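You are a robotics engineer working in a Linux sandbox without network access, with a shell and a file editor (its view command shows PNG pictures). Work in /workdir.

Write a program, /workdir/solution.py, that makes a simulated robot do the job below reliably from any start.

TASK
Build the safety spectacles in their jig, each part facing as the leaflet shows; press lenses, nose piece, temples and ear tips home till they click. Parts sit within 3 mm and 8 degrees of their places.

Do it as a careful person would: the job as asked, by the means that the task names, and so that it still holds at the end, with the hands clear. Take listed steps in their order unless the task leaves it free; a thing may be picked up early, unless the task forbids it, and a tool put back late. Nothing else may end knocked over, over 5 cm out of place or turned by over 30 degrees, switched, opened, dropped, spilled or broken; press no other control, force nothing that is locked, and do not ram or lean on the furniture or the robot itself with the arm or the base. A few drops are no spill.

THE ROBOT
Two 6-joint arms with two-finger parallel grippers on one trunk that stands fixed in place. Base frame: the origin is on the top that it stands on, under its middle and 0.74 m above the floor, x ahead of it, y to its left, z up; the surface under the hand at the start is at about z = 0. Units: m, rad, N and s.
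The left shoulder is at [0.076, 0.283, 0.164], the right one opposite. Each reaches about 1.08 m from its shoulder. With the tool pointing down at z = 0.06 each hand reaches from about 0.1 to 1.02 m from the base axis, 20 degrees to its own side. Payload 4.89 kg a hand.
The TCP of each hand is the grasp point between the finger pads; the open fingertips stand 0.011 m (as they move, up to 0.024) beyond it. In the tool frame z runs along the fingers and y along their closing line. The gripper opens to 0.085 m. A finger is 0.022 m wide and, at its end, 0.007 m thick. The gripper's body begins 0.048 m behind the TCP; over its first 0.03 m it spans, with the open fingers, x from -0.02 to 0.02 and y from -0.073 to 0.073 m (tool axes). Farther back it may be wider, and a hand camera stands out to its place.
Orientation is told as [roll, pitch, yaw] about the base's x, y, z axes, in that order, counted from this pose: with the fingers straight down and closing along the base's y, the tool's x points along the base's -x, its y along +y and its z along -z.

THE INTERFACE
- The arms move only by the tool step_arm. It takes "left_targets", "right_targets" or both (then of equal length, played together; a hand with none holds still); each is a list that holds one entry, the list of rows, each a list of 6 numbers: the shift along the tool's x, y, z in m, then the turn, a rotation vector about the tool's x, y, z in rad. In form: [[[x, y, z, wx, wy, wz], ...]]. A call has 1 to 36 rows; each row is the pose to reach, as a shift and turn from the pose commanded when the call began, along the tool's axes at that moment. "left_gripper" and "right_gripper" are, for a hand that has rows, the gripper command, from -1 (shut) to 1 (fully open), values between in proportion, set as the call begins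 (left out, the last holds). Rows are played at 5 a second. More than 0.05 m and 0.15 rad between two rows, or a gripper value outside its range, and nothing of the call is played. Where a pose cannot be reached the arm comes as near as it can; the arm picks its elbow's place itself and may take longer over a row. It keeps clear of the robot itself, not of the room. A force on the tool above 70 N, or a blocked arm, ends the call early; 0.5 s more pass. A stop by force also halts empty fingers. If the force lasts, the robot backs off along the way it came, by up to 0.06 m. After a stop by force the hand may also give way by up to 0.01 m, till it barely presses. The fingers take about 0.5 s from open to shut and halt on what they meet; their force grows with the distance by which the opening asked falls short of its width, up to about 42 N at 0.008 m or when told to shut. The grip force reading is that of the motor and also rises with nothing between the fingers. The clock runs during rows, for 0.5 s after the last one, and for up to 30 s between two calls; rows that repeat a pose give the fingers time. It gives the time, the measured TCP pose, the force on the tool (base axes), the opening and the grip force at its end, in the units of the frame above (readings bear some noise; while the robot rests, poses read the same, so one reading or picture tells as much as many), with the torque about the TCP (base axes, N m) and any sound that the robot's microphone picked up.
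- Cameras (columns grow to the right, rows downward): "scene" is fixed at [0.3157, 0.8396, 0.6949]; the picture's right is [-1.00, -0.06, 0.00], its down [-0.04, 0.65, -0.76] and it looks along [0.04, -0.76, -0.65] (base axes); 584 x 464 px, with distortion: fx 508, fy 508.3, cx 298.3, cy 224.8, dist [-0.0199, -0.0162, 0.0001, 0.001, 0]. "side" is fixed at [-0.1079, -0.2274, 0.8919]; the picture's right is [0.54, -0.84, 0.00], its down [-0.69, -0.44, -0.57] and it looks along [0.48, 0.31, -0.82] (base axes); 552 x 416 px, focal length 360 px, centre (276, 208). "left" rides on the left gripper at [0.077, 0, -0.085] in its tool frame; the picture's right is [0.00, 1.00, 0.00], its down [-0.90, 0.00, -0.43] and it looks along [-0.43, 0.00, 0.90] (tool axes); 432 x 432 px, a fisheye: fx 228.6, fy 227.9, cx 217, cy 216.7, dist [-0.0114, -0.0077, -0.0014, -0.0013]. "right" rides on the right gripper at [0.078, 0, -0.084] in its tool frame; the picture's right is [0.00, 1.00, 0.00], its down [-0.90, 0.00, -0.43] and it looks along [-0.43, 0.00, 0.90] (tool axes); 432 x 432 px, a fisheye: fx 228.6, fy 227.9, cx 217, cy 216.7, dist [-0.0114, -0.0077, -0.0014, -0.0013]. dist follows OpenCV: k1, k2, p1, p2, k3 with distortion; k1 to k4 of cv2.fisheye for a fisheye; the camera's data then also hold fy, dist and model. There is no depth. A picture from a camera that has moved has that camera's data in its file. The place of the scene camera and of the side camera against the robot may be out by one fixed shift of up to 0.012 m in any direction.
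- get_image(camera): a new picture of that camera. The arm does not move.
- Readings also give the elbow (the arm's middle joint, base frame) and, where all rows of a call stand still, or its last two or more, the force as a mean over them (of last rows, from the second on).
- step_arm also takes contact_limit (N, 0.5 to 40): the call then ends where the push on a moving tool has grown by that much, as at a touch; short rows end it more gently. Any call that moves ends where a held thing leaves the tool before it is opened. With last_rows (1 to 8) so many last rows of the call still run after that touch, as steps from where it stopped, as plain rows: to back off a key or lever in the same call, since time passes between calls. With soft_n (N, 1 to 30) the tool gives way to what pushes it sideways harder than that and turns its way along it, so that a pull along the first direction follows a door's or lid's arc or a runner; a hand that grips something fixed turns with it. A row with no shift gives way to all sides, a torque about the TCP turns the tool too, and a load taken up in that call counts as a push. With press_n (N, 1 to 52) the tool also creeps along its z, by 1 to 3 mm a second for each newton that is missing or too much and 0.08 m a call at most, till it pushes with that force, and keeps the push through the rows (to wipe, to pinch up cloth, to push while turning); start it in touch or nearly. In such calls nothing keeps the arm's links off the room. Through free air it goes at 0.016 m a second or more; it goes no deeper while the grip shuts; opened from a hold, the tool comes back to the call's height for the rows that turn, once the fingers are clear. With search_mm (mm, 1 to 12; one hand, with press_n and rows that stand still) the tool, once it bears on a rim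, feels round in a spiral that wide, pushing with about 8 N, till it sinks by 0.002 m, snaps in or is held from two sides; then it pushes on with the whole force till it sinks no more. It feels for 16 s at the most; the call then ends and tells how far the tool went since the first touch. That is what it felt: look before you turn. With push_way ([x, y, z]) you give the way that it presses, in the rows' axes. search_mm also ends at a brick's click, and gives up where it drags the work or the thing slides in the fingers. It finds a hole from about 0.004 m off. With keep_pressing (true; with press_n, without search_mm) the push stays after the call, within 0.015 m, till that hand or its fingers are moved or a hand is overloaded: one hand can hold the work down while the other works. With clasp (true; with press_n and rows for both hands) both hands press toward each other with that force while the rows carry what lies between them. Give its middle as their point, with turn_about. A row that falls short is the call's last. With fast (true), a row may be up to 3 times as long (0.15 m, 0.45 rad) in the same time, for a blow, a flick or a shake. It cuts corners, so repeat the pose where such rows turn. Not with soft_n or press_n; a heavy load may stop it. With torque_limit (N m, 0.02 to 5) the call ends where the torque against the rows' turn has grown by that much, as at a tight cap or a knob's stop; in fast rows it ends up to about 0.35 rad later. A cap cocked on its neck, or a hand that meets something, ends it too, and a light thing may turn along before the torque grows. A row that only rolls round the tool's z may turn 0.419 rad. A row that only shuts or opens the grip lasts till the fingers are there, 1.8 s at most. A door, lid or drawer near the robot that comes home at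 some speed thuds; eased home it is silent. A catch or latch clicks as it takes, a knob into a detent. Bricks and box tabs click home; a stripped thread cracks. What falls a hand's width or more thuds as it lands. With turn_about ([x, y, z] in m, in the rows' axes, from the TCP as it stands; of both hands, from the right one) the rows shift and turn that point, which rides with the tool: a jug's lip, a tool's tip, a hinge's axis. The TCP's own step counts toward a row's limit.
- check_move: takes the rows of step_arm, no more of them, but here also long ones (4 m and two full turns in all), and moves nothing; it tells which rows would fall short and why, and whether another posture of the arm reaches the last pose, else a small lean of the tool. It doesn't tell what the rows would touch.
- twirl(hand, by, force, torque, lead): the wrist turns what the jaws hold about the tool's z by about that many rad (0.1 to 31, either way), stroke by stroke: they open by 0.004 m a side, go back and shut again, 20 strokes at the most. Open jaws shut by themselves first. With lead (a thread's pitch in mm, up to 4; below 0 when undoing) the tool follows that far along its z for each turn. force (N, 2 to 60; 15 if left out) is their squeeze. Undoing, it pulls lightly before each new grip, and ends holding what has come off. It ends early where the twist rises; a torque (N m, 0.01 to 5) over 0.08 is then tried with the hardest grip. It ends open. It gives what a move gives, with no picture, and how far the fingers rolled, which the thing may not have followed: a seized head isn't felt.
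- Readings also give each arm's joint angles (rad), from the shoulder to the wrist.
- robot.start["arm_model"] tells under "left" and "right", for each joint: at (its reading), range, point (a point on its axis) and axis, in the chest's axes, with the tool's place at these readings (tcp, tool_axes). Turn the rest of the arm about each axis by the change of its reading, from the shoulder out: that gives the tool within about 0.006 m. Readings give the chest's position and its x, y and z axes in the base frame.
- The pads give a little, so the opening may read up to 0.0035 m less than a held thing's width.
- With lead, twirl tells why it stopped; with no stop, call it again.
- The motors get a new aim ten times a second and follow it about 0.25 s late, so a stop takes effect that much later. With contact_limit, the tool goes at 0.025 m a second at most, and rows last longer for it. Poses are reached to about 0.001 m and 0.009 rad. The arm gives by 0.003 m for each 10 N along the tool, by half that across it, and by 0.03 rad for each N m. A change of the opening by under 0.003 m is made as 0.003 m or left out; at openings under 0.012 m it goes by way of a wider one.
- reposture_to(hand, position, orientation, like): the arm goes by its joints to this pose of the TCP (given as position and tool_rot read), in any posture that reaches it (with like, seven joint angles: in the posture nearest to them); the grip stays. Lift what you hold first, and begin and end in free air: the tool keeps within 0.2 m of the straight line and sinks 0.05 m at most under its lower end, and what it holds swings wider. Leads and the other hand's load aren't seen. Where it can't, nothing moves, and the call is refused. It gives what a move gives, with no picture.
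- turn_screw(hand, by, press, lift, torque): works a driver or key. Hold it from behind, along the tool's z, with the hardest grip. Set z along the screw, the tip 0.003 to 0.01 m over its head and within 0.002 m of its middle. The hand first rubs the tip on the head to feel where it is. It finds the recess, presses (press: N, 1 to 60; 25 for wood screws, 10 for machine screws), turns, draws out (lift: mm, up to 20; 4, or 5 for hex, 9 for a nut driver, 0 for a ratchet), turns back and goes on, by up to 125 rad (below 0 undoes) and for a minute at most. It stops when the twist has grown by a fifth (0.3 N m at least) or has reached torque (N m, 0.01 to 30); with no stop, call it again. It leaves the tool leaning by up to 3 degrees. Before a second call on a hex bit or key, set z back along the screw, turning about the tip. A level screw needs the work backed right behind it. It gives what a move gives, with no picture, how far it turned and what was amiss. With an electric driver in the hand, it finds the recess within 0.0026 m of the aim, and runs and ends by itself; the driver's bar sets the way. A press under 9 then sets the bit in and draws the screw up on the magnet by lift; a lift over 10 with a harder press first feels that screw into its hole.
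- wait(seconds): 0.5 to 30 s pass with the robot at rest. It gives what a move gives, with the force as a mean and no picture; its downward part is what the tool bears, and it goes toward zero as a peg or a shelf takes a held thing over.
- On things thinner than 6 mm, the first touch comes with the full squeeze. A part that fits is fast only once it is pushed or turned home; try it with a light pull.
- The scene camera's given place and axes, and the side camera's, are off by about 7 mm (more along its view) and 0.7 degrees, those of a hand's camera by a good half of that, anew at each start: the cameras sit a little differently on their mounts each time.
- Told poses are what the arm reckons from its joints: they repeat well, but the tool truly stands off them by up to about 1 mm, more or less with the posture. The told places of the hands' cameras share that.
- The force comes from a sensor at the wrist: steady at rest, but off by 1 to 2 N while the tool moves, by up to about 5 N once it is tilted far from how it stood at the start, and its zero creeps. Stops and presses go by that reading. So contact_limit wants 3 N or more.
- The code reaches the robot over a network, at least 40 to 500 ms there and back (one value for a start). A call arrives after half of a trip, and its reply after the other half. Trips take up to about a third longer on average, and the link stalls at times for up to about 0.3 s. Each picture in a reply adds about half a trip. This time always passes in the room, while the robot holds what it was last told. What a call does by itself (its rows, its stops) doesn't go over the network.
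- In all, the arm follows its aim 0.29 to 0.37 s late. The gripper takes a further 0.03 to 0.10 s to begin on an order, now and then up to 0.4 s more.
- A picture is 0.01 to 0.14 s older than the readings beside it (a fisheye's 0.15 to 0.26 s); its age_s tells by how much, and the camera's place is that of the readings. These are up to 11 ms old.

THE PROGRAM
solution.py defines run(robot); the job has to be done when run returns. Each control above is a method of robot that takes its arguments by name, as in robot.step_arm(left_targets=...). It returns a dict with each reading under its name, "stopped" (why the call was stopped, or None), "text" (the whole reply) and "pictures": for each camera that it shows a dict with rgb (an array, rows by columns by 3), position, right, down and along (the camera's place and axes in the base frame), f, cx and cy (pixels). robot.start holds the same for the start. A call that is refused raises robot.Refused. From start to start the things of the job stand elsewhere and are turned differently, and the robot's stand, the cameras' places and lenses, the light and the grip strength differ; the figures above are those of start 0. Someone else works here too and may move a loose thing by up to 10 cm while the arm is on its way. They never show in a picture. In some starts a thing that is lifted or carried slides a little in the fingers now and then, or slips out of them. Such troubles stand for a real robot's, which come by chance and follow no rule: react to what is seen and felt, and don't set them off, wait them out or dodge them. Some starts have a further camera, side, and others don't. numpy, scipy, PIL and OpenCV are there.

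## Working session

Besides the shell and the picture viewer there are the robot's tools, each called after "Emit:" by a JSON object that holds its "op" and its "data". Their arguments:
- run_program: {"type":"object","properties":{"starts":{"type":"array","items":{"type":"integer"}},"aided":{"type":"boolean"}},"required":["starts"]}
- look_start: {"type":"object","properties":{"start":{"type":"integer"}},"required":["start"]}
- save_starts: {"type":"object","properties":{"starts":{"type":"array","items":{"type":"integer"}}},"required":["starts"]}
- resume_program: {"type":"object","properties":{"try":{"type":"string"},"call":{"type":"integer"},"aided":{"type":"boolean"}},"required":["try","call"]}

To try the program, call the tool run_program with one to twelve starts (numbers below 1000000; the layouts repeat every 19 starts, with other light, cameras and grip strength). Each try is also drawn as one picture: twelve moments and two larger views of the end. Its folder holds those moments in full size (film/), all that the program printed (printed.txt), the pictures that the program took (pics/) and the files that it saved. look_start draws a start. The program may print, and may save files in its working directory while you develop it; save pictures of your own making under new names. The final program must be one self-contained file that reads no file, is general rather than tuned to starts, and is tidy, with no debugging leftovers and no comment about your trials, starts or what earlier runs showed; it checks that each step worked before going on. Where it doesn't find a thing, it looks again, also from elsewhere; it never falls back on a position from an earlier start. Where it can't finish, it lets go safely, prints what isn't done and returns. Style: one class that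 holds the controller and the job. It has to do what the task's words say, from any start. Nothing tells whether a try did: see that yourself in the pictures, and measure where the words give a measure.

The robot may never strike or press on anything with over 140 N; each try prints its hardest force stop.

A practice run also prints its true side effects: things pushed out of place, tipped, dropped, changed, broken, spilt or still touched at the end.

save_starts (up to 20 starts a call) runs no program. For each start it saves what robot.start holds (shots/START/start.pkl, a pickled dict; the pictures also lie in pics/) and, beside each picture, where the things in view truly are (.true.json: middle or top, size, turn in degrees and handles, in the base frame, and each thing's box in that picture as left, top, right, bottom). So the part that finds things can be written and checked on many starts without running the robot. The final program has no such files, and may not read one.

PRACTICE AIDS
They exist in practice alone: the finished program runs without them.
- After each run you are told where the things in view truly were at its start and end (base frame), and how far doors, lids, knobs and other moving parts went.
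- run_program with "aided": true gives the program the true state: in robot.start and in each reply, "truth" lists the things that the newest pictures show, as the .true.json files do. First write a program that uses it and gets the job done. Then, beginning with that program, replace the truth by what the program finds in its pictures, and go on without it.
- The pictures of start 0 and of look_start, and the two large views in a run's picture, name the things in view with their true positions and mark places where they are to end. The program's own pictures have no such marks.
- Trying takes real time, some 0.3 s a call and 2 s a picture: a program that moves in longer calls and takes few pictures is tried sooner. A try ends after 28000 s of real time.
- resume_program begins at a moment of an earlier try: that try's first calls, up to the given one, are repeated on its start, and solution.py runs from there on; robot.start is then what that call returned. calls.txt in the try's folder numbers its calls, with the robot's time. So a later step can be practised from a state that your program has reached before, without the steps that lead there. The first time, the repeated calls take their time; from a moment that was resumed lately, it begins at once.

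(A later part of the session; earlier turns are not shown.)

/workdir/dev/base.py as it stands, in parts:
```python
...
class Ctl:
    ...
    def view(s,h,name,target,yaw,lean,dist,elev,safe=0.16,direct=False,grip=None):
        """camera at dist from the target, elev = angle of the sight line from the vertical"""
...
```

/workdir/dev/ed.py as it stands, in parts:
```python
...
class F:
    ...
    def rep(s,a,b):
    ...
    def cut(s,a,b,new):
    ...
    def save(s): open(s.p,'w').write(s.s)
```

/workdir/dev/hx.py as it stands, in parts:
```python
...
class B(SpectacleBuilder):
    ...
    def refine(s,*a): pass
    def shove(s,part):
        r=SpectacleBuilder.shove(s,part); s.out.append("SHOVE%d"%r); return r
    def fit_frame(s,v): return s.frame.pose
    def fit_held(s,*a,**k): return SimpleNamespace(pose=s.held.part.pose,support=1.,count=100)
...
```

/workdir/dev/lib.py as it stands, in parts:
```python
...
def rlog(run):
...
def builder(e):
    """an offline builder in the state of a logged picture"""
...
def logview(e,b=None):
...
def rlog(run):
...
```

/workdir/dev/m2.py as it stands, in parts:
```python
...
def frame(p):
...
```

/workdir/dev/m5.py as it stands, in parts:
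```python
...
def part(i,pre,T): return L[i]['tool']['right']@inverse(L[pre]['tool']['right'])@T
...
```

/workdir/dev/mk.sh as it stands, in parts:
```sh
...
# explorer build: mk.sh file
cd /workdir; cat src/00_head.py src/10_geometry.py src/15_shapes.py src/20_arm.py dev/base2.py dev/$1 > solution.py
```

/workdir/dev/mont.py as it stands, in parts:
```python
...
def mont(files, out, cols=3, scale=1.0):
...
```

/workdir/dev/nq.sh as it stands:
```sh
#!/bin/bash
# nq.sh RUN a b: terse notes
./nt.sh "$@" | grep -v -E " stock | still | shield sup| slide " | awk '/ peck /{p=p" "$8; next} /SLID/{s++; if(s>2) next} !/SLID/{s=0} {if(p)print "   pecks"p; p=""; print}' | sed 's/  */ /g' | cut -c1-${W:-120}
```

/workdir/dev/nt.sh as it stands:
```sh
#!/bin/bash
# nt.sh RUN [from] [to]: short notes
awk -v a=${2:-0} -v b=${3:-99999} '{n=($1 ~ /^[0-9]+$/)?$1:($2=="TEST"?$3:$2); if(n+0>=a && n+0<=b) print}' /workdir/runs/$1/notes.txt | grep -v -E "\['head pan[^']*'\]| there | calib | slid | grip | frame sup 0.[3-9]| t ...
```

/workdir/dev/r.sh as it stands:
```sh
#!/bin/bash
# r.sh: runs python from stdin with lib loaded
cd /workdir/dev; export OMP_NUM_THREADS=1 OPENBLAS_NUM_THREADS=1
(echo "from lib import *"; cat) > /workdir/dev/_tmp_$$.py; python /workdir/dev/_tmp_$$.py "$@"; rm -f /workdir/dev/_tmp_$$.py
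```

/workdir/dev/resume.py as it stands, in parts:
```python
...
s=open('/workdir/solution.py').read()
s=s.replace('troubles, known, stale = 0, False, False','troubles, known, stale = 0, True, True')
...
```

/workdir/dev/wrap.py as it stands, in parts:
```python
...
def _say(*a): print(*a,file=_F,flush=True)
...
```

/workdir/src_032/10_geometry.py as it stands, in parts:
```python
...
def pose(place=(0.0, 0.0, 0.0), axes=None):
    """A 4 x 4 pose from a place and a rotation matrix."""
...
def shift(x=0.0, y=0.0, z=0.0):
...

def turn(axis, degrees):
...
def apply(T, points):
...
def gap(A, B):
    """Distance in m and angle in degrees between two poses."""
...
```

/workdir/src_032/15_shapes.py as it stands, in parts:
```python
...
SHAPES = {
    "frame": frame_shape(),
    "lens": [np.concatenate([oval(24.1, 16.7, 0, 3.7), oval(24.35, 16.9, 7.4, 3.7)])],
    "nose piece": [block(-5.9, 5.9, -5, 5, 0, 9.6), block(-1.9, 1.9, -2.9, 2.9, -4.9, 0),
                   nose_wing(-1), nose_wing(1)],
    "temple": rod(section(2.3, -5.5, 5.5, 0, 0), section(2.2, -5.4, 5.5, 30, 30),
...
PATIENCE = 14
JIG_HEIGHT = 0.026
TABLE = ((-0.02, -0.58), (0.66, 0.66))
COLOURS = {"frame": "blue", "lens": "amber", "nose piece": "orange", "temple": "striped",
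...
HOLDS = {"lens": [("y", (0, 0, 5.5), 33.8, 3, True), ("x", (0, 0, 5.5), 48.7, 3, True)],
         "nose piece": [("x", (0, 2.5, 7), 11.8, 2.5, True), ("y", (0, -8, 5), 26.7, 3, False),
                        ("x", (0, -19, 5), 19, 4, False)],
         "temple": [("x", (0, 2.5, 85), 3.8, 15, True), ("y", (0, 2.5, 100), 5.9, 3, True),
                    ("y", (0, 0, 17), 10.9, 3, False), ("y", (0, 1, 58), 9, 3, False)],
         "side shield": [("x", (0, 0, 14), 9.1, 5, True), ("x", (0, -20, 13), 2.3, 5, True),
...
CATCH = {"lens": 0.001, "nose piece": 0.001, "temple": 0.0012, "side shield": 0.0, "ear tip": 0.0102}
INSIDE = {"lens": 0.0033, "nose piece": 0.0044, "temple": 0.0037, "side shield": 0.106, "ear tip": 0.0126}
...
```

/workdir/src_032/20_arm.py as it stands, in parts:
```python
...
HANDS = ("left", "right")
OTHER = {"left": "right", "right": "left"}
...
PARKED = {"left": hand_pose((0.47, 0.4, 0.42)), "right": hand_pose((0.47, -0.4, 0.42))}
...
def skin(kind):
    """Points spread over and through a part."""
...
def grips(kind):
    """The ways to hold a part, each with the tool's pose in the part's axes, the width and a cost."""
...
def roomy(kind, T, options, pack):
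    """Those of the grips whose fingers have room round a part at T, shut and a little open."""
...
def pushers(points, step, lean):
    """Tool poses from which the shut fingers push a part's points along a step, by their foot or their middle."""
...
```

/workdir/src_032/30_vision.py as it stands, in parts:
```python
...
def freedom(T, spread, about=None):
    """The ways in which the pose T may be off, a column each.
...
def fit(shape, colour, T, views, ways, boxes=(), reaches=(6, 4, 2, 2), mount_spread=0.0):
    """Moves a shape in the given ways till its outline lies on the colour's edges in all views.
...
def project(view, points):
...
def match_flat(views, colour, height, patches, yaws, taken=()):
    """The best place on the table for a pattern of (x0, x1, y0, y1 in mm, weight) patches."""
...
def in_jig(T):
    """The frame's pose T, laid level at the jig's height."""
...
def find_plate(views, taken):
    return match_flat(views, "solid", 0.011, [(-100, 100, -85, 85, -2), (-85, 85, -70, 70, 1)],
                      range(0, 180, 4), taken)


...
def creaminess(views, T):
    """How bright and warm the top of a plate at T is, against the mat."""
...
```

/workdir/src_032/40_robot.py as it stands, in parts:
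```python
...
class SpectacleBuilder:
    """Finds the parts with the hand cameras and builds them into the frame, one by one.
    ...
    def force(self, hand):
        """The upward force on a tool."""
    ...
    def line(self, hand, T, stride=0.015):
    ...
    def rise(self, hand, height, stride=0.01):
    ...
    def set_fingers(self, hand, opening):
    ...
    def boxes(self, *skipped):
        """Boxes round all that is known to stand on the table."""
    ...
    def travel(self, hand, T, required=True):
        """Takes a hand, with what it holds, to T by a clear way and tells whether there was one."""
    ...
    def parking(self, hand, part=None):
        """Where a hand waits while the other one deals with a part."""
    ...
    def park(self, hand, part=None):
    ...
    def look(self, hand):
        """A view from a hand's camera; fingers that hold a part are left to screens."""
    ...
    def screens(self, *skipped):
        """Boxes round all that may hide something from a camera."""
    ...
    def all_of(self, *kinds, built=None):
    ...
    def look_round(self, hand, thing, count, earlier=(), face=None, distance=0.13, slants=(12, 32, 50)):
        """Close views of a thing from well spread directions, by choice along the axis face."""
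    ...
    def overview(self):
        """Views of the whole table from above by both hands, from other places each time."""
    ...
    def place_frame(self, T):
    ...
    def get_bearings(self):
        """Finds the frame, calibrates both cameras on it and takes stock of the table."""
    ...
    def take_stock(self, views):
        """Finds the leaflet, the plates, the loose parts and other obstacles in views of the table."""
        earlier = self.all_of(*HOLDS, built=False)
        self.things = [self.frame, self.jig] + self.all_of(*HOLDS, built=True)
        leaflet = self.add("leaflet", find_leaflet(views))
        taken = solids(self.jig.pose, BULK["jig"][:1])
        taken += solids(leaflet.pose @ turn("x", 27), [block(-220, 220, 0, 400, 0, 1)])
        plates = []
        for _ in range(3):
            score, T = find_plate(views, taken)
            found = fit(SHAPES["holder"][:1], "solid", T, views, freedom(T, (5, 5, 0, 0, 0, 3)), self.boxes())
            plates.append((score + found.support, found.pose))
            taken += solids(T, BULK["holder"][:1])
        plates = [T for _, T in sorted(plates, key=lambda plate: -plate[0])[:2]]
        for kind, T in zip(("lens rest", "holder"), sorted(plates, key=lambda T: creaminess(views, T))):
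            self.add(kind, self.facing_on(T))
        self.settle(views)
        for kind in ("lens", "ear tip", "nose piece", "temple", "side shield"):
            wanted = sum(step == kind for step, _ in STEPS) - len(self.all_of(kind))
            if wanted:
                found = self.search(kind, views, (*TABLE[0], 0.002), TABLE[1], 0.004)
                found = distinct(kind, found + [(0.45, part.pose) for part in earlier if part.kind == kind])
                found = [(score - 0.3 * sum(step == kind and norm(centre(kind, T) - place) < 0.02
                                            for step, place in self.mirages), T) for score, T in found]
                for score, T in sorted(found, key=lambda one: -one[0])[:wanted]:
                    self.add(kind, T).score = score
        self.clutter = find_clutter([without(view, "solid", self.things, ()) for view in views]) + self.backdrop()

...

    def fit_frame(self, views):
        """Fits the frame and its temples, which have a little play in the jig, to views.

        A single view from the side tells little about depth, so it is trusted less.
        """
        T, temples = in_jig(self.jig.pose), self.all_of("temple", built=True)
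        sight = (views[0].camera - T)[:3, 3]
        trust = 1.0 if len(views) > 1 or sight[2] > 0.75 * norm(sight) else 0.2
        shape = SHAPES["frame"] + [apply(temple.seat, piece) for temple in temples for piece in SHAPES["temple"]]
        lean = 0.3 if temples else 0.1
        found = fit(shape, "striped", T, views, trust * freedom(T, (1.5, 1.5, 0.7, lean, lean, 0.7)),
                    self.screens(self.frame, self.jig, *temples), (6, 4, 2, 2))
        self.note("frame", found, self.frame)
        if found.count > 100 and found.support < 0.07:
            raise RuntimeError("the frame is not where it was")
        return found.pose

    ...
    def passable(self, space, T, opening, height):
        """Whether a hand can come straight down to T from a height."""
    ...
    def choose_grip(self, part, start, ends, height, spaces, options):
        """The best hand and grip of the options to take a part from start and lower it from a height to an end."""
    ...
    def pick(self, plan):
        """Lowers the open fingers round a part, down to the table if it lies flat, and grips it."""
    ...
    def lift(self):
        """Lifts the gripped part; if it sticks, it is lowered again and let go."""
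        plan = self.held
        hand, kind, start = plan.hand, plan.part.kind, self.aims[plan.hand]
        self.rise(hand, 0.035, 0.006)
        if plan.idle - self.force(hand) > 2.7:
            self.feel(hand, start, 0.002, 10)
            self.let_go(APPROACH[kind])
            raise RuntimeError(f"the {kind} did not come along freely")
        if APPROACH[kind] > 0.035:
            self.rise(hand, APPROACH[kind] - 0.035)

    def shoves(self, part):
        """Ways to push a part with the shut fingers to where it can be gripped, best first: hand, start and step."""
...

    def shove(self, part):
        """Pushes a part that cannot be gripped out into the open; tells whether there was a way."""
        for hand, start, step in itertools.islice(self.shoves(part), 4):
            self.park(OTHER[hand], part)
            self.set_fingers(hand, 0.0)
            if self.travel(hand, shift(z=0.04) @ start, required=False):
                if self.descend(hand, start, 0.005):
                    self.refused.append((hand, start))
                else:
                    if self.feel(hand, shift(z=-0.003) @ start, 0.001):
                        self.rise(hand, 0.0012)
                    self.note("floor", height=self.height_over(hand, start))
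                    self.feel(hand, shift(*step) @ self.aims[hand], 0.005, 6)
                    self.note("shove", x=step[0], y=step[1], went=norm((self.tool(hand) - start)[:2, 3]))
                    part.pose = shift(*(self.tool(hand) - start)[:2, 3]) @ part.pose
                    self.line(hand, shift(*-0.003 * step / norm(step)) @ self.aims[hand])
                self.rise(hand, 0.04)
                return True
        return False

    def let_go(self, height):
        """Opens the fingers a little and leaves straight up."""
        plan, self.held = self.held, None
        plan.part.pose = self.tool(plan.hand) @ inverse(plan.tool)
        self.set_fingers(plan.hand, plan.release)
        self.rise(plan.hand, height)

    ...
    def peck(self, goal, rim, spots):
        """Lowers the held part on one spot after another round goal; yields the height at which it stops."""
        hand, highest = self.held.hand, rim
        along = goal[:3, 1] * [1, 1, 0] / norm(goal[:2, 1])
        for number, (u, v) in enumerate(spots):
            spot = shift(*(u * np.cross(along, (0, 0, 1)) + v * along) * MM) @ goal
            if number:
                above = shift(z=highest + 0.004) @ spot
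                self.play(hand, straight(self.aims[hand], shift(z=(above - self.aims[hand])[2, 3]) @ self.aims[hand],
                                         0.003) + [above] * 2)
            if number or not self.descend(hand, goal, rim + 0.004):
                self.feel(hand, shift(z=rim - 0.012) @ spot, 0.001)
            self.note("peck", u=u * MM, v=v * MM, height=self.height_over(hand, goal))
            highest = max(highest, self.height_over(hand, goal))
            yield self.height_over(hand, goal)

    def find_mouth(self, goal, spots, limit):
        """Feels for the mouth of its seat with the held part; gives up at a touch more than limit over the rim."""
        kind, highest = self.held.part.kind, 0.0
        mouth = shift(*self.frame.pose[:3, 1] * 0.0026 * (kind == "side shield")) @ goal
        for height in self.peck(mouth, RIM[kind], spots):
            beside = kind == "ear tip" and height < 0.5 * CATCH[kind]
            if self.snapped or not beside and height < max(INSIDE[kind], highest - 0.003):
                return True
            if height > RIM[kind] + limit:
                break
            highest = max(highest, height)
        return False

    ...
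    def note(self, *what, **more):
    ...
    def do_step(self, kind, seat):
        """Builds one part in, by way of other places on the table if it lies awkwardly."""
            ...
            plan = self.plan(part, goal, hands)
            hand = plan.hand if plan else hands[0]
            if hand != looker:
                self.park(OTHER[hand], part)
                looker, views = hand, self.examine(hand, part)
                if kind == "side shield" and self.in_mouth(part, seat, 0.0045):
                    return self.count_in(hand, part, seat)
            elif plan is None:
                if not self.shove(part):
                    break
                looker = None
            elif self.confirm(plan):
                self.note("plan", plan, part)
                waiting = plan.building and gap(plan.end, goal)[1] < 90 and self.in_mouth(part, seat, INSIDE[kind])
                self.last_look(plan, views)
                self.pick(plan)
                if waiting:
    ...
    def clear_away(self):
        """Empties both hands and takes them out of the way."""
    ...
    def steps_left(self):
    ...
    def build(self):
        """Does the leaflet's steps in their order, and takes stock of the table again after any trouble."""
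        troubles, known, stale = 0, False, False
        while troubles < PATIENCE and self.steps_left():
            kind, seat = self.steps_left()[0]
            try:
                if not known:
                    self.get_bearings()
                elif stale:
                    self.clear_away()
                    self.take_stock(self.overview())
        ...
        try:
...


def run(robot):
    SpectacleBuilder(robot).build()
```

```bash
cd /workdir/dev; python - <<'E'
from ed import F
f=F('src/40_robot.py')
f.rep('''            beside = kind == "ear tip" and height < 0.5 * CATCH[kind]
            if self.snapped or not beside and height < max(INSIDE[kind], highest - 0.003):
''','''            if self.snapped or -0.005 < height < max(INSIDE[kind], highest - 0.003):
''')
f.rep('''        hand, highest = self.held.hand, rim
''','''        hand, highest, depth = self.held.hand, rim, 0.021 if self.held.part.kind == "ear tip" else 0.013
''')
f.rep("shift(z=rim - 0.012) @ spot","shift(z=rim - depth) @ spot")
f.rep("plan.idle - self.force(hand) > 2.7","plan.idle - self.force(hand) > 2.2")
f.rep('''            found = fit(SHAPES["holder"][:1], "solid", T, views, freedom(T, (5, 5, 0, 0, 0, 3)), self.boxes())
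            plates.append((score + found.support, found.pose))
''','''            found = fit(SHAPES["holder"][:1], "solid", T, views, freedom(T, (5, 5, 0, 0, 0, 3)), self.boxes(),
                        (8, 6, 4, 2, 2))
            cardboard = creaminess(views, T) > 1.3
            plates.append((score + found.support - 0.3 * cardboard, found.pose))
''')
f.save()
f=F('src/30_vision.py')
f.rep('''    return match_flat(views, "solid", 0.011, [(-100, 100, -85, 85, -2), (-85, 85, -70, 70, 1)],
                      range(0, 180, 4), taken)
''','''    """A score and a pose for a plate with mat all round it; glare may widen it a little."""
    plate = [(-104, 104, -89, 89, -1.5), (-91, 91, -76, 76, 0), (-85, 85, -70, 70, 1)]
    return match_flat(views, "solid", 0.011, plate, range(0, 180, 4), taken)
''')
f.save()
E
W=220 ./nq.sh 032_start118 0 999 | cut -c1-130 | head -70; grep -h -E " frame sup" ../runs/032_start122/notes.txt | tail -3
```

```text
 84 plan lens right lean 0/0 w 33.7 open 48 cost -0.5 score 0.99 err [-0.7, 0.6, -0.1] y0 t0 
 95 held sup 0.79 n 103 moved [-0.7, 0.1, -0.0, -1.1, 0.1, -0.1] err [-0.9, 1.3, 0.4] y0 t0 
 pecks 1.4
 106 press push 24.2 sunk -1.6 snap
 127 plan lens right lean 0/0 w 33.7 open 48 cost -0.5 score 0.99 err [-0.3, 1.2, -0.4] y0 t0 
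 ! 137 ['stopped in row 4 (right hand): the held thing left the tool; the commanded pose is now the measured one']
 SLID 137 lens [-56.9, -27.0, 33.7] y-1 t0 w 0.0
 137 trouble #### the lens slipped out of the fingers 
 190 plan lens left lean 21/0 w 33.7 open 48 cost -0.0 score 0.83 err [0.1, 0.1, 0.3] y0 t0 
 201 held sup 0.96 n 102 moved [-0.4, -0.1, 0.1, -0.7, 0.1, 0.2] err [-0.8, 0.7, -0.0] y-1 t-2 
 SLID 202 lens [-2.1, 0.2, 0.0] y0 t0 w 33.9
 pecks 1.2
 213 press push 36.3 sunk -1.5 snap
 233 plan nose piece left lean 15/0 w 12.4 open 26 cost -0.3 score 0.97 err [-0.3, 0.4, 0.6] y-1 t0 
 SLID 243 nose piece [4.4, 0.6, 0.2] y0 t-1 w 12.8
 245 held sup 0.73 n 93 moved [-1.8, 0.6, -1.4, 0.1, -1.2, -0.4] err [1.5, 0.6, -1.5] y0 t-3 
 pecks 4.2
 256 press push 26.3 sunk -1.3 snap
 279 plan temple left lean 0/0 w 3.9 open 18 cost -1.2 score 0.89 err [-0.3, -0.0, -0.2] y0 t0 
 291 held sup 0.75 n 85 moved [0.1, 0.6, -0.0, 0.8, -0.3, -0.2] err [0.4, 0.2, 24.0] y0 t0 
 pecks 24.8
 292 press push 0.0 sunk 0.0 snap
 320 plan temple right lean 0/0 w 3.9 open 18 cost -1.2 score 0.84 err [-0.8, 1.1, 0.1] y0 t0 
 332 held sup 0.76 n 82 moved [0.2, 0.4, 0.0, -0.0, -0.9, -0.2] err [-0.2, 0.4, -0.1] y-1 t0 
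 pecks 0.8
 335 press push 10.0 sunk -1.0 snap
 364 plan side shield right lean 45/45 w 15.4 open 29 cost 7.6 score 0.94 VIA TABLE err [-0.2, 1.1, -0.2] y-134 t0 
 400 plan side shield left lean 0/0 w 9.1 open 23 cost -1.1 score 0.96 err [-0.2, 1.1, -0.0] y1 t0 
 411 held sup 0.85 n 72 moved [0.1, 0.4, 0.0, -0.6, 0.2, 1.7] err [0.2, 0.2, -0.8] y0 t0 
 pecks 103.0
 SLID 414 side shield [0.1, -0.6, -2.1] y0 t-1 w 9.3
 MOVED 417 side shield by 42 to [198, 167, 51]
 449 plan side shield right lean 0/0 w 9.1 open 23 cost 0.3 score 0.86 err [-1.1, 0.3, 0.2] y0 t0 
 461 held sup 0.83 n 88 moved [-0.4, 0.3, -0.4, 0.6, 0.5, -1.0] err [-0.0, 0.8, -1.0] y-1 t-1 
 pecks 103.1
 MOVED 467 side shield by 38 to [197, 34, 51]
 495 plan ear tip right lean 0/0 w 9.0 open 23 cost -1.2 score 1.07 err [-0.9, 0.5, -0.5] y0 t0 
 506 held sup 0.89 n 74 moved [-0.3, 0.5, -0.1, 0.1, -0.6, -0.1] err [-1.1, 0.7, -0.6] y0 t-1 
 pecks 5.5
 509 press push 18.3 sunk -5.1 snap
 534 plan ear tip left lean 0/0 w 9.0 open 23 cost -1.2 score 1.05 err [-0.5, 0.0, -0.9] y0 t0 
 545 held sup 0.85 n 82 moved [0.0, 0.6, 0.1, -0.6, 0.4, -0.4] err [-0.0, 0.2, -0.4] y0 t0 
 pecks 5.7
 548 press push 19.8 sunk -5.6 snap
  386 frame sup 0.68 n 222 moved [-1.1, 0.7, 0.3, 0.8, -0.7, 18.1]  
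  431 frame sup 0.76 n 301 moved [-0.3, -0.4, -0.1, -1.8, 4.1, -0.4]  
  468 frame sup 0.52 n 258 moved [-0.2, 1.7, 0.6, 10.8, -5.9, 2.0]  
```

```bash
cd /workdir/dev; ./r.sh <<'E'
L=rlog('032_start122'); P=[e for e in L if 'pic' in e]
ims=[]
for e in [P[8],P[9],P[13],P[-1]]:
    b=builder(e); v=logview(e); uv=project(v,b.frame.pose[None,:3,3])[0].astype(int); x0,y0=np.clip(uv-130,0,432-260)
    ims.append(cv2.resize(v.rgb[y0:y0+260,x0:x0+260,::-1].astype(np.uint8),None,fx=2.6,fy=2.6,interpolation=cv2.INTER_CUBIC))
mont(ims,'../v/a.png',2)
E
```

```text
(no output)
```

View /workdir/v/a.png

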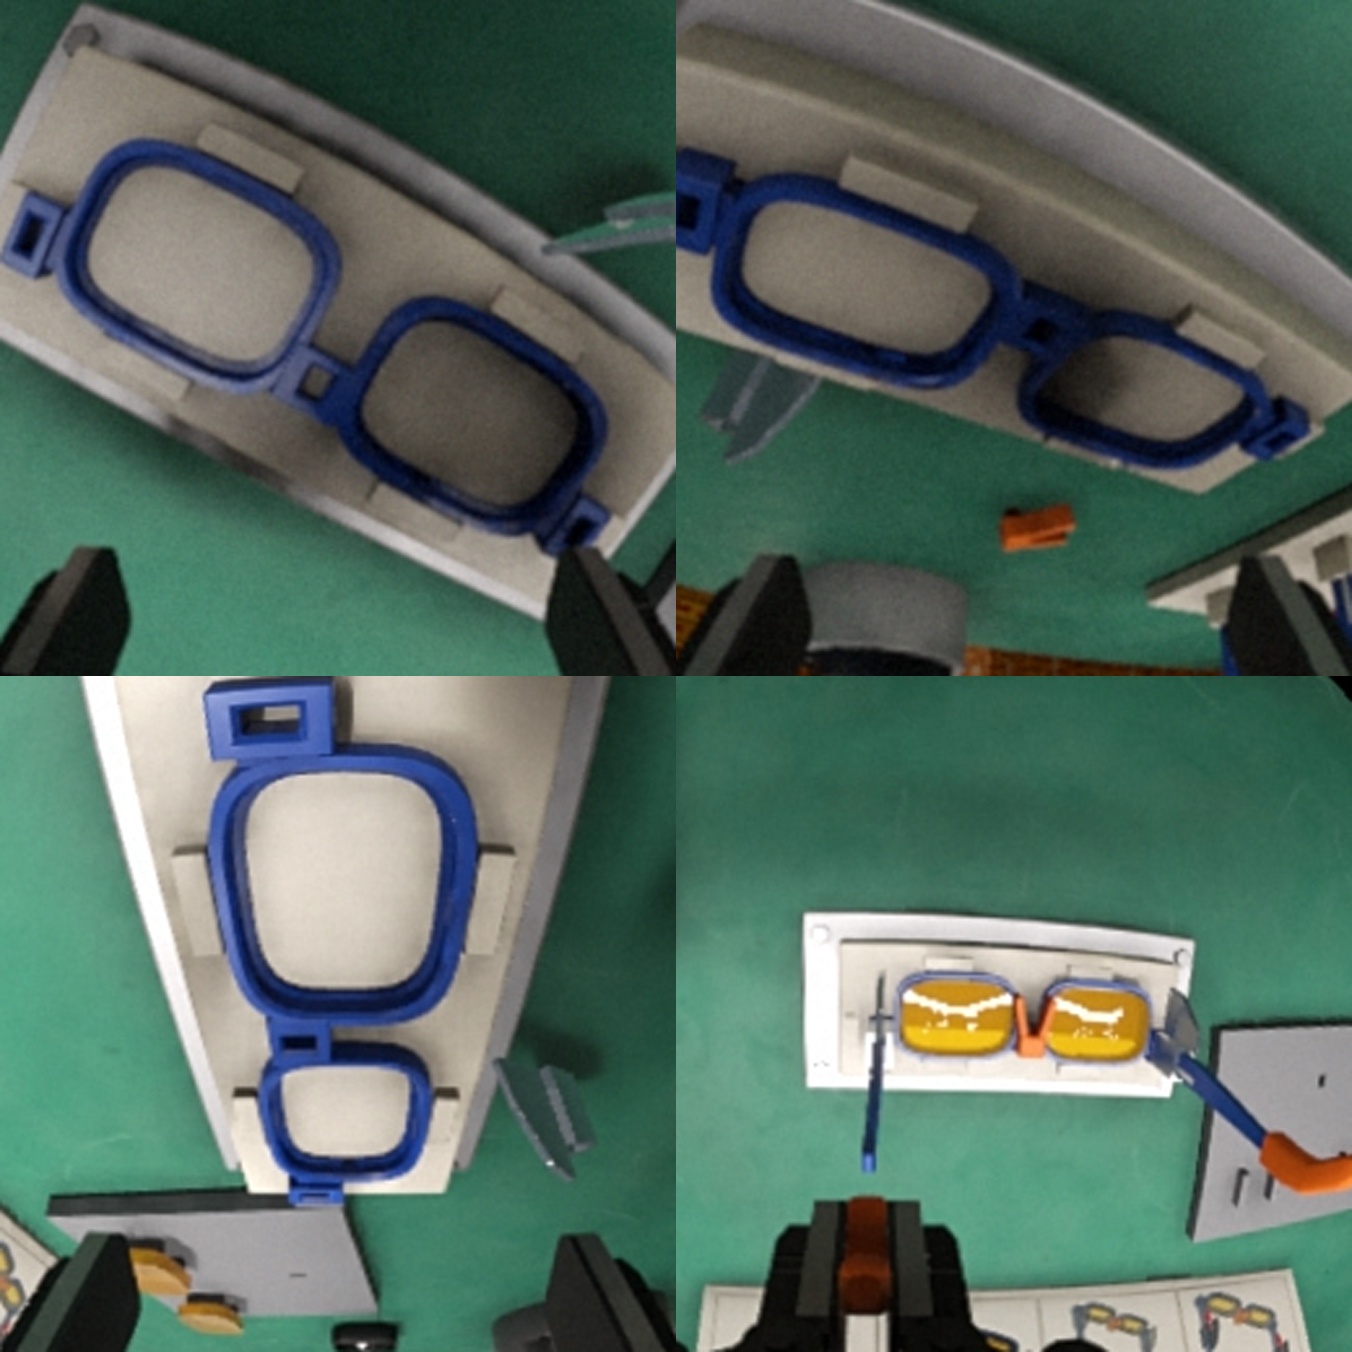

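```bash
cd /workdir/dev; W=150 ./nq.sh 032_start124 380 405; echo; W=150 ./nq.sh 032_start126 390 415; echo;  W=150 ./nq.sh 032_start127 165 200;  W=150 ./nq.sh 032_start127 400 420; grep -c peck ../runs/032*/notes.txt | tr '\n' ' '; grep -h "watch sup" ../runs/032*/notes.txt | wc -l
```

```text
 SLID 391 side shield [-0.2, 0.1, -2.8] y0 t-4 w 9.2
 393 held sup 0.48 n 100 moved [0.2, -0.1, -0.0, -1.0, -0.3, 2.7] err [-1.1, 0.4, -3.4] y0 t-4 
 pecks 103.4
 MOVED 396 safety frame temple by 3 to [305, -17, 90]
 MOVED 399 side shield by 47 to [298, -17, 51]
 MOVED 399 safety frame temple by 4 to [309, -17, 88]
 MOVED 399 safety frame temple by 4 to [309, 116, 88]

 401 held sup 0.66 n 34 moved [0.1, 0.2, 0.0, 0.4, -0.1, 0.3] err [0.8, -0.0, -0.7] y0 t-1 
 pecks 103.3
 MOVED 407 side shield by 3 to [249, 66, 51]
 MOVED 407 side shield by 43 to [247, -67, 51]
 MOVED 407 safety frame temple by 3 to [260, 66, 88]

 175 held sup 0.83 n 85 moved [-0.5, -0.8, -0.4, -0.4, -0.3, 1.1] err [0.5, -0.6, -0.4] y-1 t-1 
 SLID 177 nose piece [1.1, -1.5, -0.8] y0 t0 w 13.7
 pecks 3.5
 185 press push 19.6 sunk -1.3 snap
 SLID 406 ear tip [-2.8, 0.6, -3.5] y0 t-3 w 9.2
 407 held sup 0.49 n 77 moved [0.4, -0.6, 0.3, 0.7, 2.0, 0.1] err [-1.9, -0.4, -3.8] y1 t-4 
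 pecks 5.6
 410 press push 19.8 sunk -5.5 snap
../runs/032_start118/notes.txt:9 ../runs/032_start119/notes.txt:9 ../runs/032_start120/notes.txt:18 ../runs/032_start121/notes.txt:10 ../runs/032_start122/notes.txt:10 ../runs/032_start123/notes.txt:9 ../runs/032_start124/notes.txt:9 ../runs/032_start126/notes.txt:12 ../runs/032_start127/notes.txt:9 ../runs/032_start129/notes.txt:9 ../runs/032_start130/notes.txt:9 ../runs/032_start132/notes.txt:9 1
```

```bash
cd /workdir/dev; python - <<'E'
from ed import F
f=F('src/40_robot.py')
f.rep('''    def fit_frame(self, views):
        """Fits the frame and its temples, which have a little play in the jig, to views.

        A single view from the side tells little about depth, so it is trusted less.
        """
        T, temples = in_jig(self.jig.pose), self.all_of("temple", built=True)
        sight = (views[0].camera - T)[:3, 3]
        trust = 1.0 if len(views) > 1 or sight[2] > 0.75 * norm(sight) else 0.2
''','''    def fit_frame(self, views, starts=RIDES[:1]):
        """Fits the frame and its temples, which have a little play in the jig, to views.

        A single view from the side tells little about depth, so it is trusted less.
        """
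        T, temples = in_jig(self.jig.pose), self.all_of("temple", built=True)
        sight = (views[0].camera - T)[:3, 3]
        trust = len(starts) if len(views) > 1 or sight[2] > 0.75 * norm(sight) else 0.2
''')
f.cut('''        found = fit(shape, "striped", T, views, trust *''','''        self.note("frame", found, self.frame)''','''        ways, screens = freedom(T, (1.5, 1.5, 0.7, lean, lean, 0.7)), self.screens(self.frame, self.jig, *temples)
        found = max((fit(shape, "striped", T @ start, views, trust * ways, screens) for start in starts),
                    key=lambda one: one.support)
''')
f.rep('''    def shove(self, part):
        """Pushes a part that cannot be gripped out into the open; tells whether there was a way."""
        for hand, start, step in itertools.islice(self.shoves(part), 4):
''','''    def shove(self, part, ways):
        """Pushes a part along in the first of the ways that the hand can get to; tells whether there was one."""
        for hand, start, step in itertools.islice(ways, 4):
''')
f.rep("if not self.shove(part):","if not self.shove(part, self.shoves(part)):")
f.rep('''    def let_go(self, height):
''','''    def seat_frame(self):
        """Tells whether the frame lies down in its jig, once it has been pushed off any stop that it rode on."""
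        for _ in range(5):
            hands = sorted(HANDS, key=lambda hand: gap(self.aims[hand], self.frame.pose)[0])
            self.park(hands[1])
            self.place_frame(self.fit_frame(self.look_round(hands[0], self.frame, 3, distance=0.18), RIDES))
            underside = apply(self.frame.pose, np.concatenate(SHAPES["frame"]) * (1, 1, 0))
            highest = underside[underside[:, 2].argmax()]
            self.note("seated", high=highest[2] - JIG_HEIGHT)
            if highest[2] < JIG_HEIGHT + 0.0027:
                return True
            downhill = self.frame.pose[:3, 2] * (1, 1, 0) / norm(self.frame.pose[:2, 2])
            points = np.concatenate([apply(thing.pose, skin(thing.kind))
                                     for thing in [self.frame] + self.all_of(*HOLDS, built=True)])
            points = points[(norm((points - highest)[:, :2], axis=1) < 0.014) & (points[:, 2] > highest[2] + 0.003)]
            spaces = [self.space(hand, other_at=PARKED[OTHER[hand]]) for hand in hands]
            self.shove(self.frame, ((space.hand, start, 0.02 * downhill) for lean in (0, -25, 25, -45, 45)
                                    for start in itertools.islice(pushers(points, downhill, lean), 12)
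                                    for space in spaces if self.passable(space, start, 0.0, 0.04)))
        return False

    def let_go(self, height):
''')
f.cut('''        troubles, known, stale = 0, False, False''','''def run(robot):''','''        troubles, known, stale, seated = 0, False, False, None
        while troubles < PATIENCE and seated is None:
            try:
                if not known:
                    self.get_bearings()
                elif stale:
                    self.clear_away()
                    self.take_stock(self.overview())
                    self.seat_frame()
                known, stale = True, False
                while self.steps_left():
                    self.do_step(*self.steps_left()[0])
                seated = self.seat_frame()
            except (RuntimeError, ValueError, self.robot.Refused) as trouble:
                self.note("trouble", trouble)
                print(trouble)
                troubles, stale = troubles + 1, True
        try:
            self.clear_away()
        except (RuntimeError, self.robot.Refused) as trouble:
            print(f"the hands are not parked: {trouble}")
        left = [kind for kind, _ in self.steps_left()] + ["frame flat in its jig"] * (not seated)
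        print("not done: " + ", ".join(left) if left else "the spectacles are built")


''')
f.save()
f=F('src/15_shapes.py')
f.rep('''TABLE = (''','''# How the frame can lie in the jig: flat, or with an end or a side riding on a stop.
RIDES = [np.eye(4)] + [ride for side in (-1, 1) for ride in (shift(0.004 * side, 0, 0.0022) @ turn("y", -1.9 * side),
                                                             shift(0, 0.003 * side, 0.0022) @ turn("x", 6 * side))]
TABLE = (''')
f.save()
E
cat ed.py resume.py; sed -n '/def fit_frame/,/return found.pose/p' ../src/40_robot.py; tail -8 ../src/40_robot.py
```

```text
"""tiny edit helper: f=F('src/..'); f.rep(a,b); f.cut(a,b,new); f.save()"""
class F:
    def __init__(s,p): s.p='/workdir/'+p; s.s=open(s.p).read()
    def rep(s,a,b):
        assert s.s.count(a)==1,(s.s.count(a),a); s.s=s.s.replace(a,b); return s
    def cut(s,a,b,new):
        assert s.s.count(a)==1,(s.s.count(a),a)
        i=s.s.index(a); j=s.s.index(b,i); s.s=s.s[:i]+new+s.s[j:]; return s
    def save(s): open(s.p,'w').write(s.s)
"""resume.py RUN CALL [extra.py]: solution.py that goes on from that call of a logged try (hands empty)"""
from lib import *
import base64,zlib,os
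L=rlog(sys.argv[1]); n=int(sys.argv[2])
e=[x for x in L if 'pic' in x and x['n']>n]; e=e[0] if e else [x for x in L if 'pic' in x][-1]
st=dict(things=e['things'],mounts=e['mounts'],clutter=e['clutter'],arm=ARM)
os.system('/workdir/dev/build.sh')
s=open('/workdir/solution.py').read()
s=s.replace('troubles, known, stale = 0, False, False','troubles, known, stale = 0, True, True')
s+='''
import base64,zlib
_ST=pickle.loads(zlib.decompress(base64.b64decode(%r)))
_init=SpectacleBuilder.__init__
def _resumed(self,robot):
    robot.start=dict(robot.r.wait(seconds=0.5),arm_model=_ST['arm']); robot.n=%d+1; _init(self,robot)
    self.things=[SimpleNamespace(**t) for t in _ST['things']]; self.mounts=_ST['mounts']; self.clutter=_ST['clutter']
    self.frame,self.jig=self.all_of('frame')[0],self.all_of('jig')[0]
    self.openings={h:min(robot.start[h+'_width'],WIDEST) for h in HANDS}
SpectacleBuilder.__init__=_resumed
'''%(base64.b64encode(zlib.compress(pickle.dumps(st))).decode(),n)
if len(sys.argv)>3: s+=open(sys.argv[3]).read()
open('/workdir/solution.py','w').write(s)
print([(t['kind'],t['seat'] is not None) for t in e['things'] if t['kind'] in HOLDS])
    def fit_frame(self, views, starts=RIDES[:1]):
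        """Fits the frame and its temples, which have a little play in the jig, to views.

        A single view from the side tells little about depth, so it is trusted less.
        """
        T, temples = in_jig(self.jig.pose), self.all_of("temple", built=True)
        sight = (views[0].camera - T)[:3, 3]
        trust = len(starts) if len(views) > 1 or sight[2] > 0.75 * norm(sight) else 0.2
        shape = SHAPES["frame"] + [apply(temple.seat, piece) for temple in temples for piece in SHAPES["temple"]]
        lean = 0.3 if temples else 0.1
        ways, screens = freedom(T, (1.5, 1.5, 0.7, lean, lean, 0.7)), self.screens(self.frame, self.jig, *temples)
        found = max((fit(shape, "striped", T @ start, views, trust * ways, screens) for start in starts),
                    key=lambda one: one.support)
        self.note("frame", found, self.frame)
        if found.count > 100 and found.support < 0.07:
            raise RuntimeError("the frame is not where it was")
        return found.pose
        except (RuntimeError, self.robot.Refused) as trouble:
            print(f"the hands are not parked: {trouble}")
        left = [kind for kind, _ in self.steps_left()] + ["frame flat in its jig"] * (not seated)
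        print("not done: " + ", ".join(left) if left else "the spectacles are built")


def run(robot):
    SpectacleBuilder(robot).build()
```

```bash
cd /workdir/dev; python - <<'E'
from ed import F
f=F('src/40_robot.py')
f.rep('''        sight = (views[0].camera - T)[:3, 3]
        trust = len(starts) if len(views) > 1 or sight[2] > 0.75 * norm(sight) else 0.2
''','''        steepness = sum((view.camera - T)[2, 3] / gap(view.camera, T)[0] for view in views)
        trust = 1.0 if steepness > 0.75 else 0.2
''')
f.cut('''            points = points[(norm((points - highest)''','''        return False

    def let_go''','''            points = points[norm(points - highest - (0, 0, 0.006), axis=1) < 0.012]
            points = points[points[:, 2] > highest[2] + 0.003]
            self.place_frame(in_jig(self.jig.pose))
            spaces = [self.space(hand, other_at=self.parking(OTHER[hand], self.frame)) for hand in hands]
            self.shove(self.frame, ((space.hand, start, 0.02 * downhill) for lean in (0, -25, 25, -45, 45)
                                    for start in pushers(points, downhill, lean) for space in spaces
                                    if self.passable(space, shift(*0.002 * downhill) @ start, 0.0, 0.04)))
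''')
f.rep("except (RuntimeError, ValueError, self.robot.Refused) as trouble:","except (RuntimeError, ValueError, IndexError, self.robot.Refused) as trouble:")
f.save()
f=F('dev/resume.py')
f.rep("s.replace('troubles, known, stale = 0, False, False','troubles, known, stale = 0, True, True')","s.replace('seated = 0, False, False,','seated = 0, True, %s,'%(os.environ.get('STALE','True')))")
f.rep("st=dict(","if os.environ.get('ALL'):\n    fr=e['things'][0]['pose']; t=e['things'][e['held']['index']]; done=[x for x in e['things'] if x['kind']=='ear tip' and x['seat'] is not None][0]; t['seat']=shift(x=-2*done['seat'][0,3])@done['seat']; t['pose']=fr@t['seat']\nst=dict(")
f.save()
f=F('dev/hx.py')
f.rep('''    def shove(s,part):
        r=SpectacleBuilder.shove(s,part)''','''    def shove(s,part,w):
        r=SpectacleBuilder.shove(s,part,w)''')
f.rep("def fit_frame(s,v): return s.frame.pose","def fit_frame(s,v,st=None):\n        if len(v)<(3 if st else 1): s.out.append('fviews%d'%len(v))\n        return s.frame.pose")
f.save()
E
cat > xreseat.py <<'E'

# dev: after reseating, displace the frame again in other ways and reseat
def _displace(b,side,dx,dy):
    tip=min(b.all_of('ear tip'),key=lambda t:-side*t.seat[0,3]); b.place_frame(in_jig(b.jig.pose)); hand='left' if tip.pose[1,3]>0.05 else 'right'
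    b.park(OTHER[hand]); sp=b.space(hand,tip)
    p=b.choose_grip(tip,tip.pose,[tip.pose],.03,[sp],roomy('ear tip',tip.pose,[g for g in grips('ear tip') if g.builds],sp.pack))
    b.set_fingers(hand,p.opening); b.travel(hand,shift(z=.05)@tip.pose@p.tool); b.snapped=True; b.pick(p); b.rise(hand,.009,.003)
    b.line(hand,shift(*b.frame.pose[:3,:3]@(dx,dy,0))@b.aims[hand],.003); b.rise(hand,-.004,.002); b.let_go(.05); b.place_frame(in_jig(b.jig.pose))
_seat=SpectacleBuilder.seat_frame
def _state(b,tag):
    r=b.robot.wait(seconds=.5); b.look('left'); _say(tag,[(x['centre'],x['yaw'],x['tilt']) for x in b.robot.truth if x['name']=='safety frame front'])
def _seats(self):
    r=_seat(self); _state(self,'RESULT %s'%r)
    for a in ((1,.005,0),(1,0,.005),(-1,0,-.005),(-1,-.004,.004),(1,-.005,0)):
        _displace(self,*a); _state(self,'DISPLACED %s'%(a,)); r=_seat(self); _state(self,'RESULT %s'%r)
    return r
SpectacleBuilder.seat_frame=_seats
E
tail -2 ../runs/032_start122/calls.txt | cut -c1-150; ALL=1 STALE=False python resume.py 032_start122 479 xreseat.py
```

```text
478 844.5 s check_move
479 848.9 s step_arm
2076 solution.py
[('lens', True), ('lens', True), ('ear tip', True), ('ear tip', True), ('nose piece', True), ('temple', True), ('temple', True), ('side shield', True), ('side shield', True)]
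```

```bash
cd /workdir; ls; ls runs 2>/dev/null | tail -5; cat dev/xreseat.py; cat dev/build.sh
```

```text
dev
pics
runs
shots
solution.py
src
src_024
src_026
src_028
src_032
start0
v
032_start126
032_start127
032_start129
032_start130
032_start132

# dev: after reseating, displace the frame again in other ways and reseat
def _displace(b,side,dx,dy):
    tip=min(b.all_of('ear tip'),key=lambda t:-side*t.seat[0,3]); b.place_frame(in_jig(b.jig.pose)); hand='left' if tip.pose[1,3]>0.05 else 'right'
    b.park(OTHER[hand]); sp=b.space(hand,tip)
    p=b.choose_grip(tip,tip.pose,[tip.pose],.03,[sp],roomy('ear tip',tip.pose,[g for g in grips('ear tip') if g.builds],sp.pack))
    b.set_fingers(hand,p.opening); b.travel(hand,shift(z=.05)@tip.pose@p.tool); b.snapped=True; b.pick(p); b.rise(hand,.009,.003)
    b.line(hand,shift(*b.frame.pose[:3,:3]@(dx,dy,0))@b.aims[hand],.003); b.rise(hand,-.004,.002); b.let_go(.05); b.place_frame(in_jig(b.jig.pose))
_seat=SpectacleBuilder.seat_frame
def _state(b,tag):
    r=b.robot.wait(seconds=.5); b.look('left'); _say(tag,[(x['centre'],x['yaw'],x['tilt']) for x in b.robot.truth if x['name']=='safety frame front'])
def _seats(self):
    r=_seat(self); _state(self,'RESULT %s'%r)
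    for a in ((1,.005,0),(1,0,.005),(-1,0,-.005),(-1,-.004,.004),(1,-.005,0)):
        _displace(self,*a); _state(self,'DISPLACED %s'%(a,)); r=_seat(self); _state(self,'RESULT %s'%r)
    return r
SpectacleBuilder.seat_frame=_seats
#!/bin/bash
cd /workdir; cat src/*.py > solution.py; [ "$1" = final ] || cat dev/wrap.py >> solution.py; python -c "import ast;ast.parse(open('solution.py').read())"; wc -l solution.py
```

Emit:
{"op": "resume_program", "data": {"try": "032_start122", "call": 479, "aided": true}}

```text
start 122: the program ran to its end; ended at 1406 s after 302 calls; force stops 0; side effects: wj front tipped; wj front was pushed out of place; picture: runs/033_start122/film.png
truly, at the start (base frame, m): side shield middle [0.314, -0.061, 0.017], turned 134.0 degrees; side shield middle [0.193, 0.095, 0.022], turned 51.0 degrees; nose piece middle [0.14, -0.02, 0.006], turned 20.0 degrees; safety lens middle [0.335, 0.314, 0.025], turned -82.0 degrees; safety frame temple middle [0.125, -0.148, 0.066], turned -90.0 degrees; ear tip middle [0.118, -0.268, 0.034], turned -90.0 degrees; safety lens middle [0.347, 0.225, 0.025], turned -82.0 degrees; safety frame temple middle [0.197, -0.148, 0.066], turned -90.0 degrees; ear tip middle [0.19, -0.268, 0.034], turned -90.0 degrees; leaflet middle [0.524, 0.09, 0.133], turned -90.0 degrees; sealed poly bag box middle [0.63, -0.47, 0.035], turned -93.0 degrees; lens rest middle [0.311, 0.265, 0.011], turned -82.0 degrees; safety frame front middle [0.25, 0.05, 0.03], turned -90.0 degrees
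truly, at the end (base frame, m): side shield middle [0.346, 0.028, 0.036], turned -67.0 degrees; side shield middle [0.286, 0.146, 0.039], turned -66.0 degrees; nose piece middle [0.277, 0.07, 0.045], turned -67.0 degrees; safety lens middle [0.261, 0.099, 0.047], turned -67.0 degrees; safety frame temple middle [0.296, 0.151, 0.024], turned -67.0 degrees; ear tip middle [0.358, 0.177, 0.01], turned -67.0 degrees; safety lens middle [0.287, 0.038, 0.047], turned -67.0 degrees; safety frame temple middle [0.349, 0.029, 0.024], turned -67.0 degrees; ear tip middle [0.41, 0.056, 0.01], turned -65.0 degrees; safety frame bench lamp switch middle [0.687, 0.703, 0.341], turned to 20.0 degrees (shut 0.0, open 20.0); sealed screw box middle [0.62, 0.574, 0.105], turned -86.0 degrees; sealed poly bag box middle [0.63, -0.47, 0.035], turned -93.0 degrees
truly, parts that move: safety frame bench lamp switch turns from 0 (shut) to 20 (open) degrees: 20 at the start, 20 to 20 on the way, 20 at the end
the grip on the ear tip missed
the frame is not where it was
the frame is not where it was
the frame is not where it was
the frame is not where it was
not done: frame flat in its jig
END built 9 calls 781 sim 1405 real 527 cpu 51 moved502 moved502 moved502 moved502 moved502 moved502
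```

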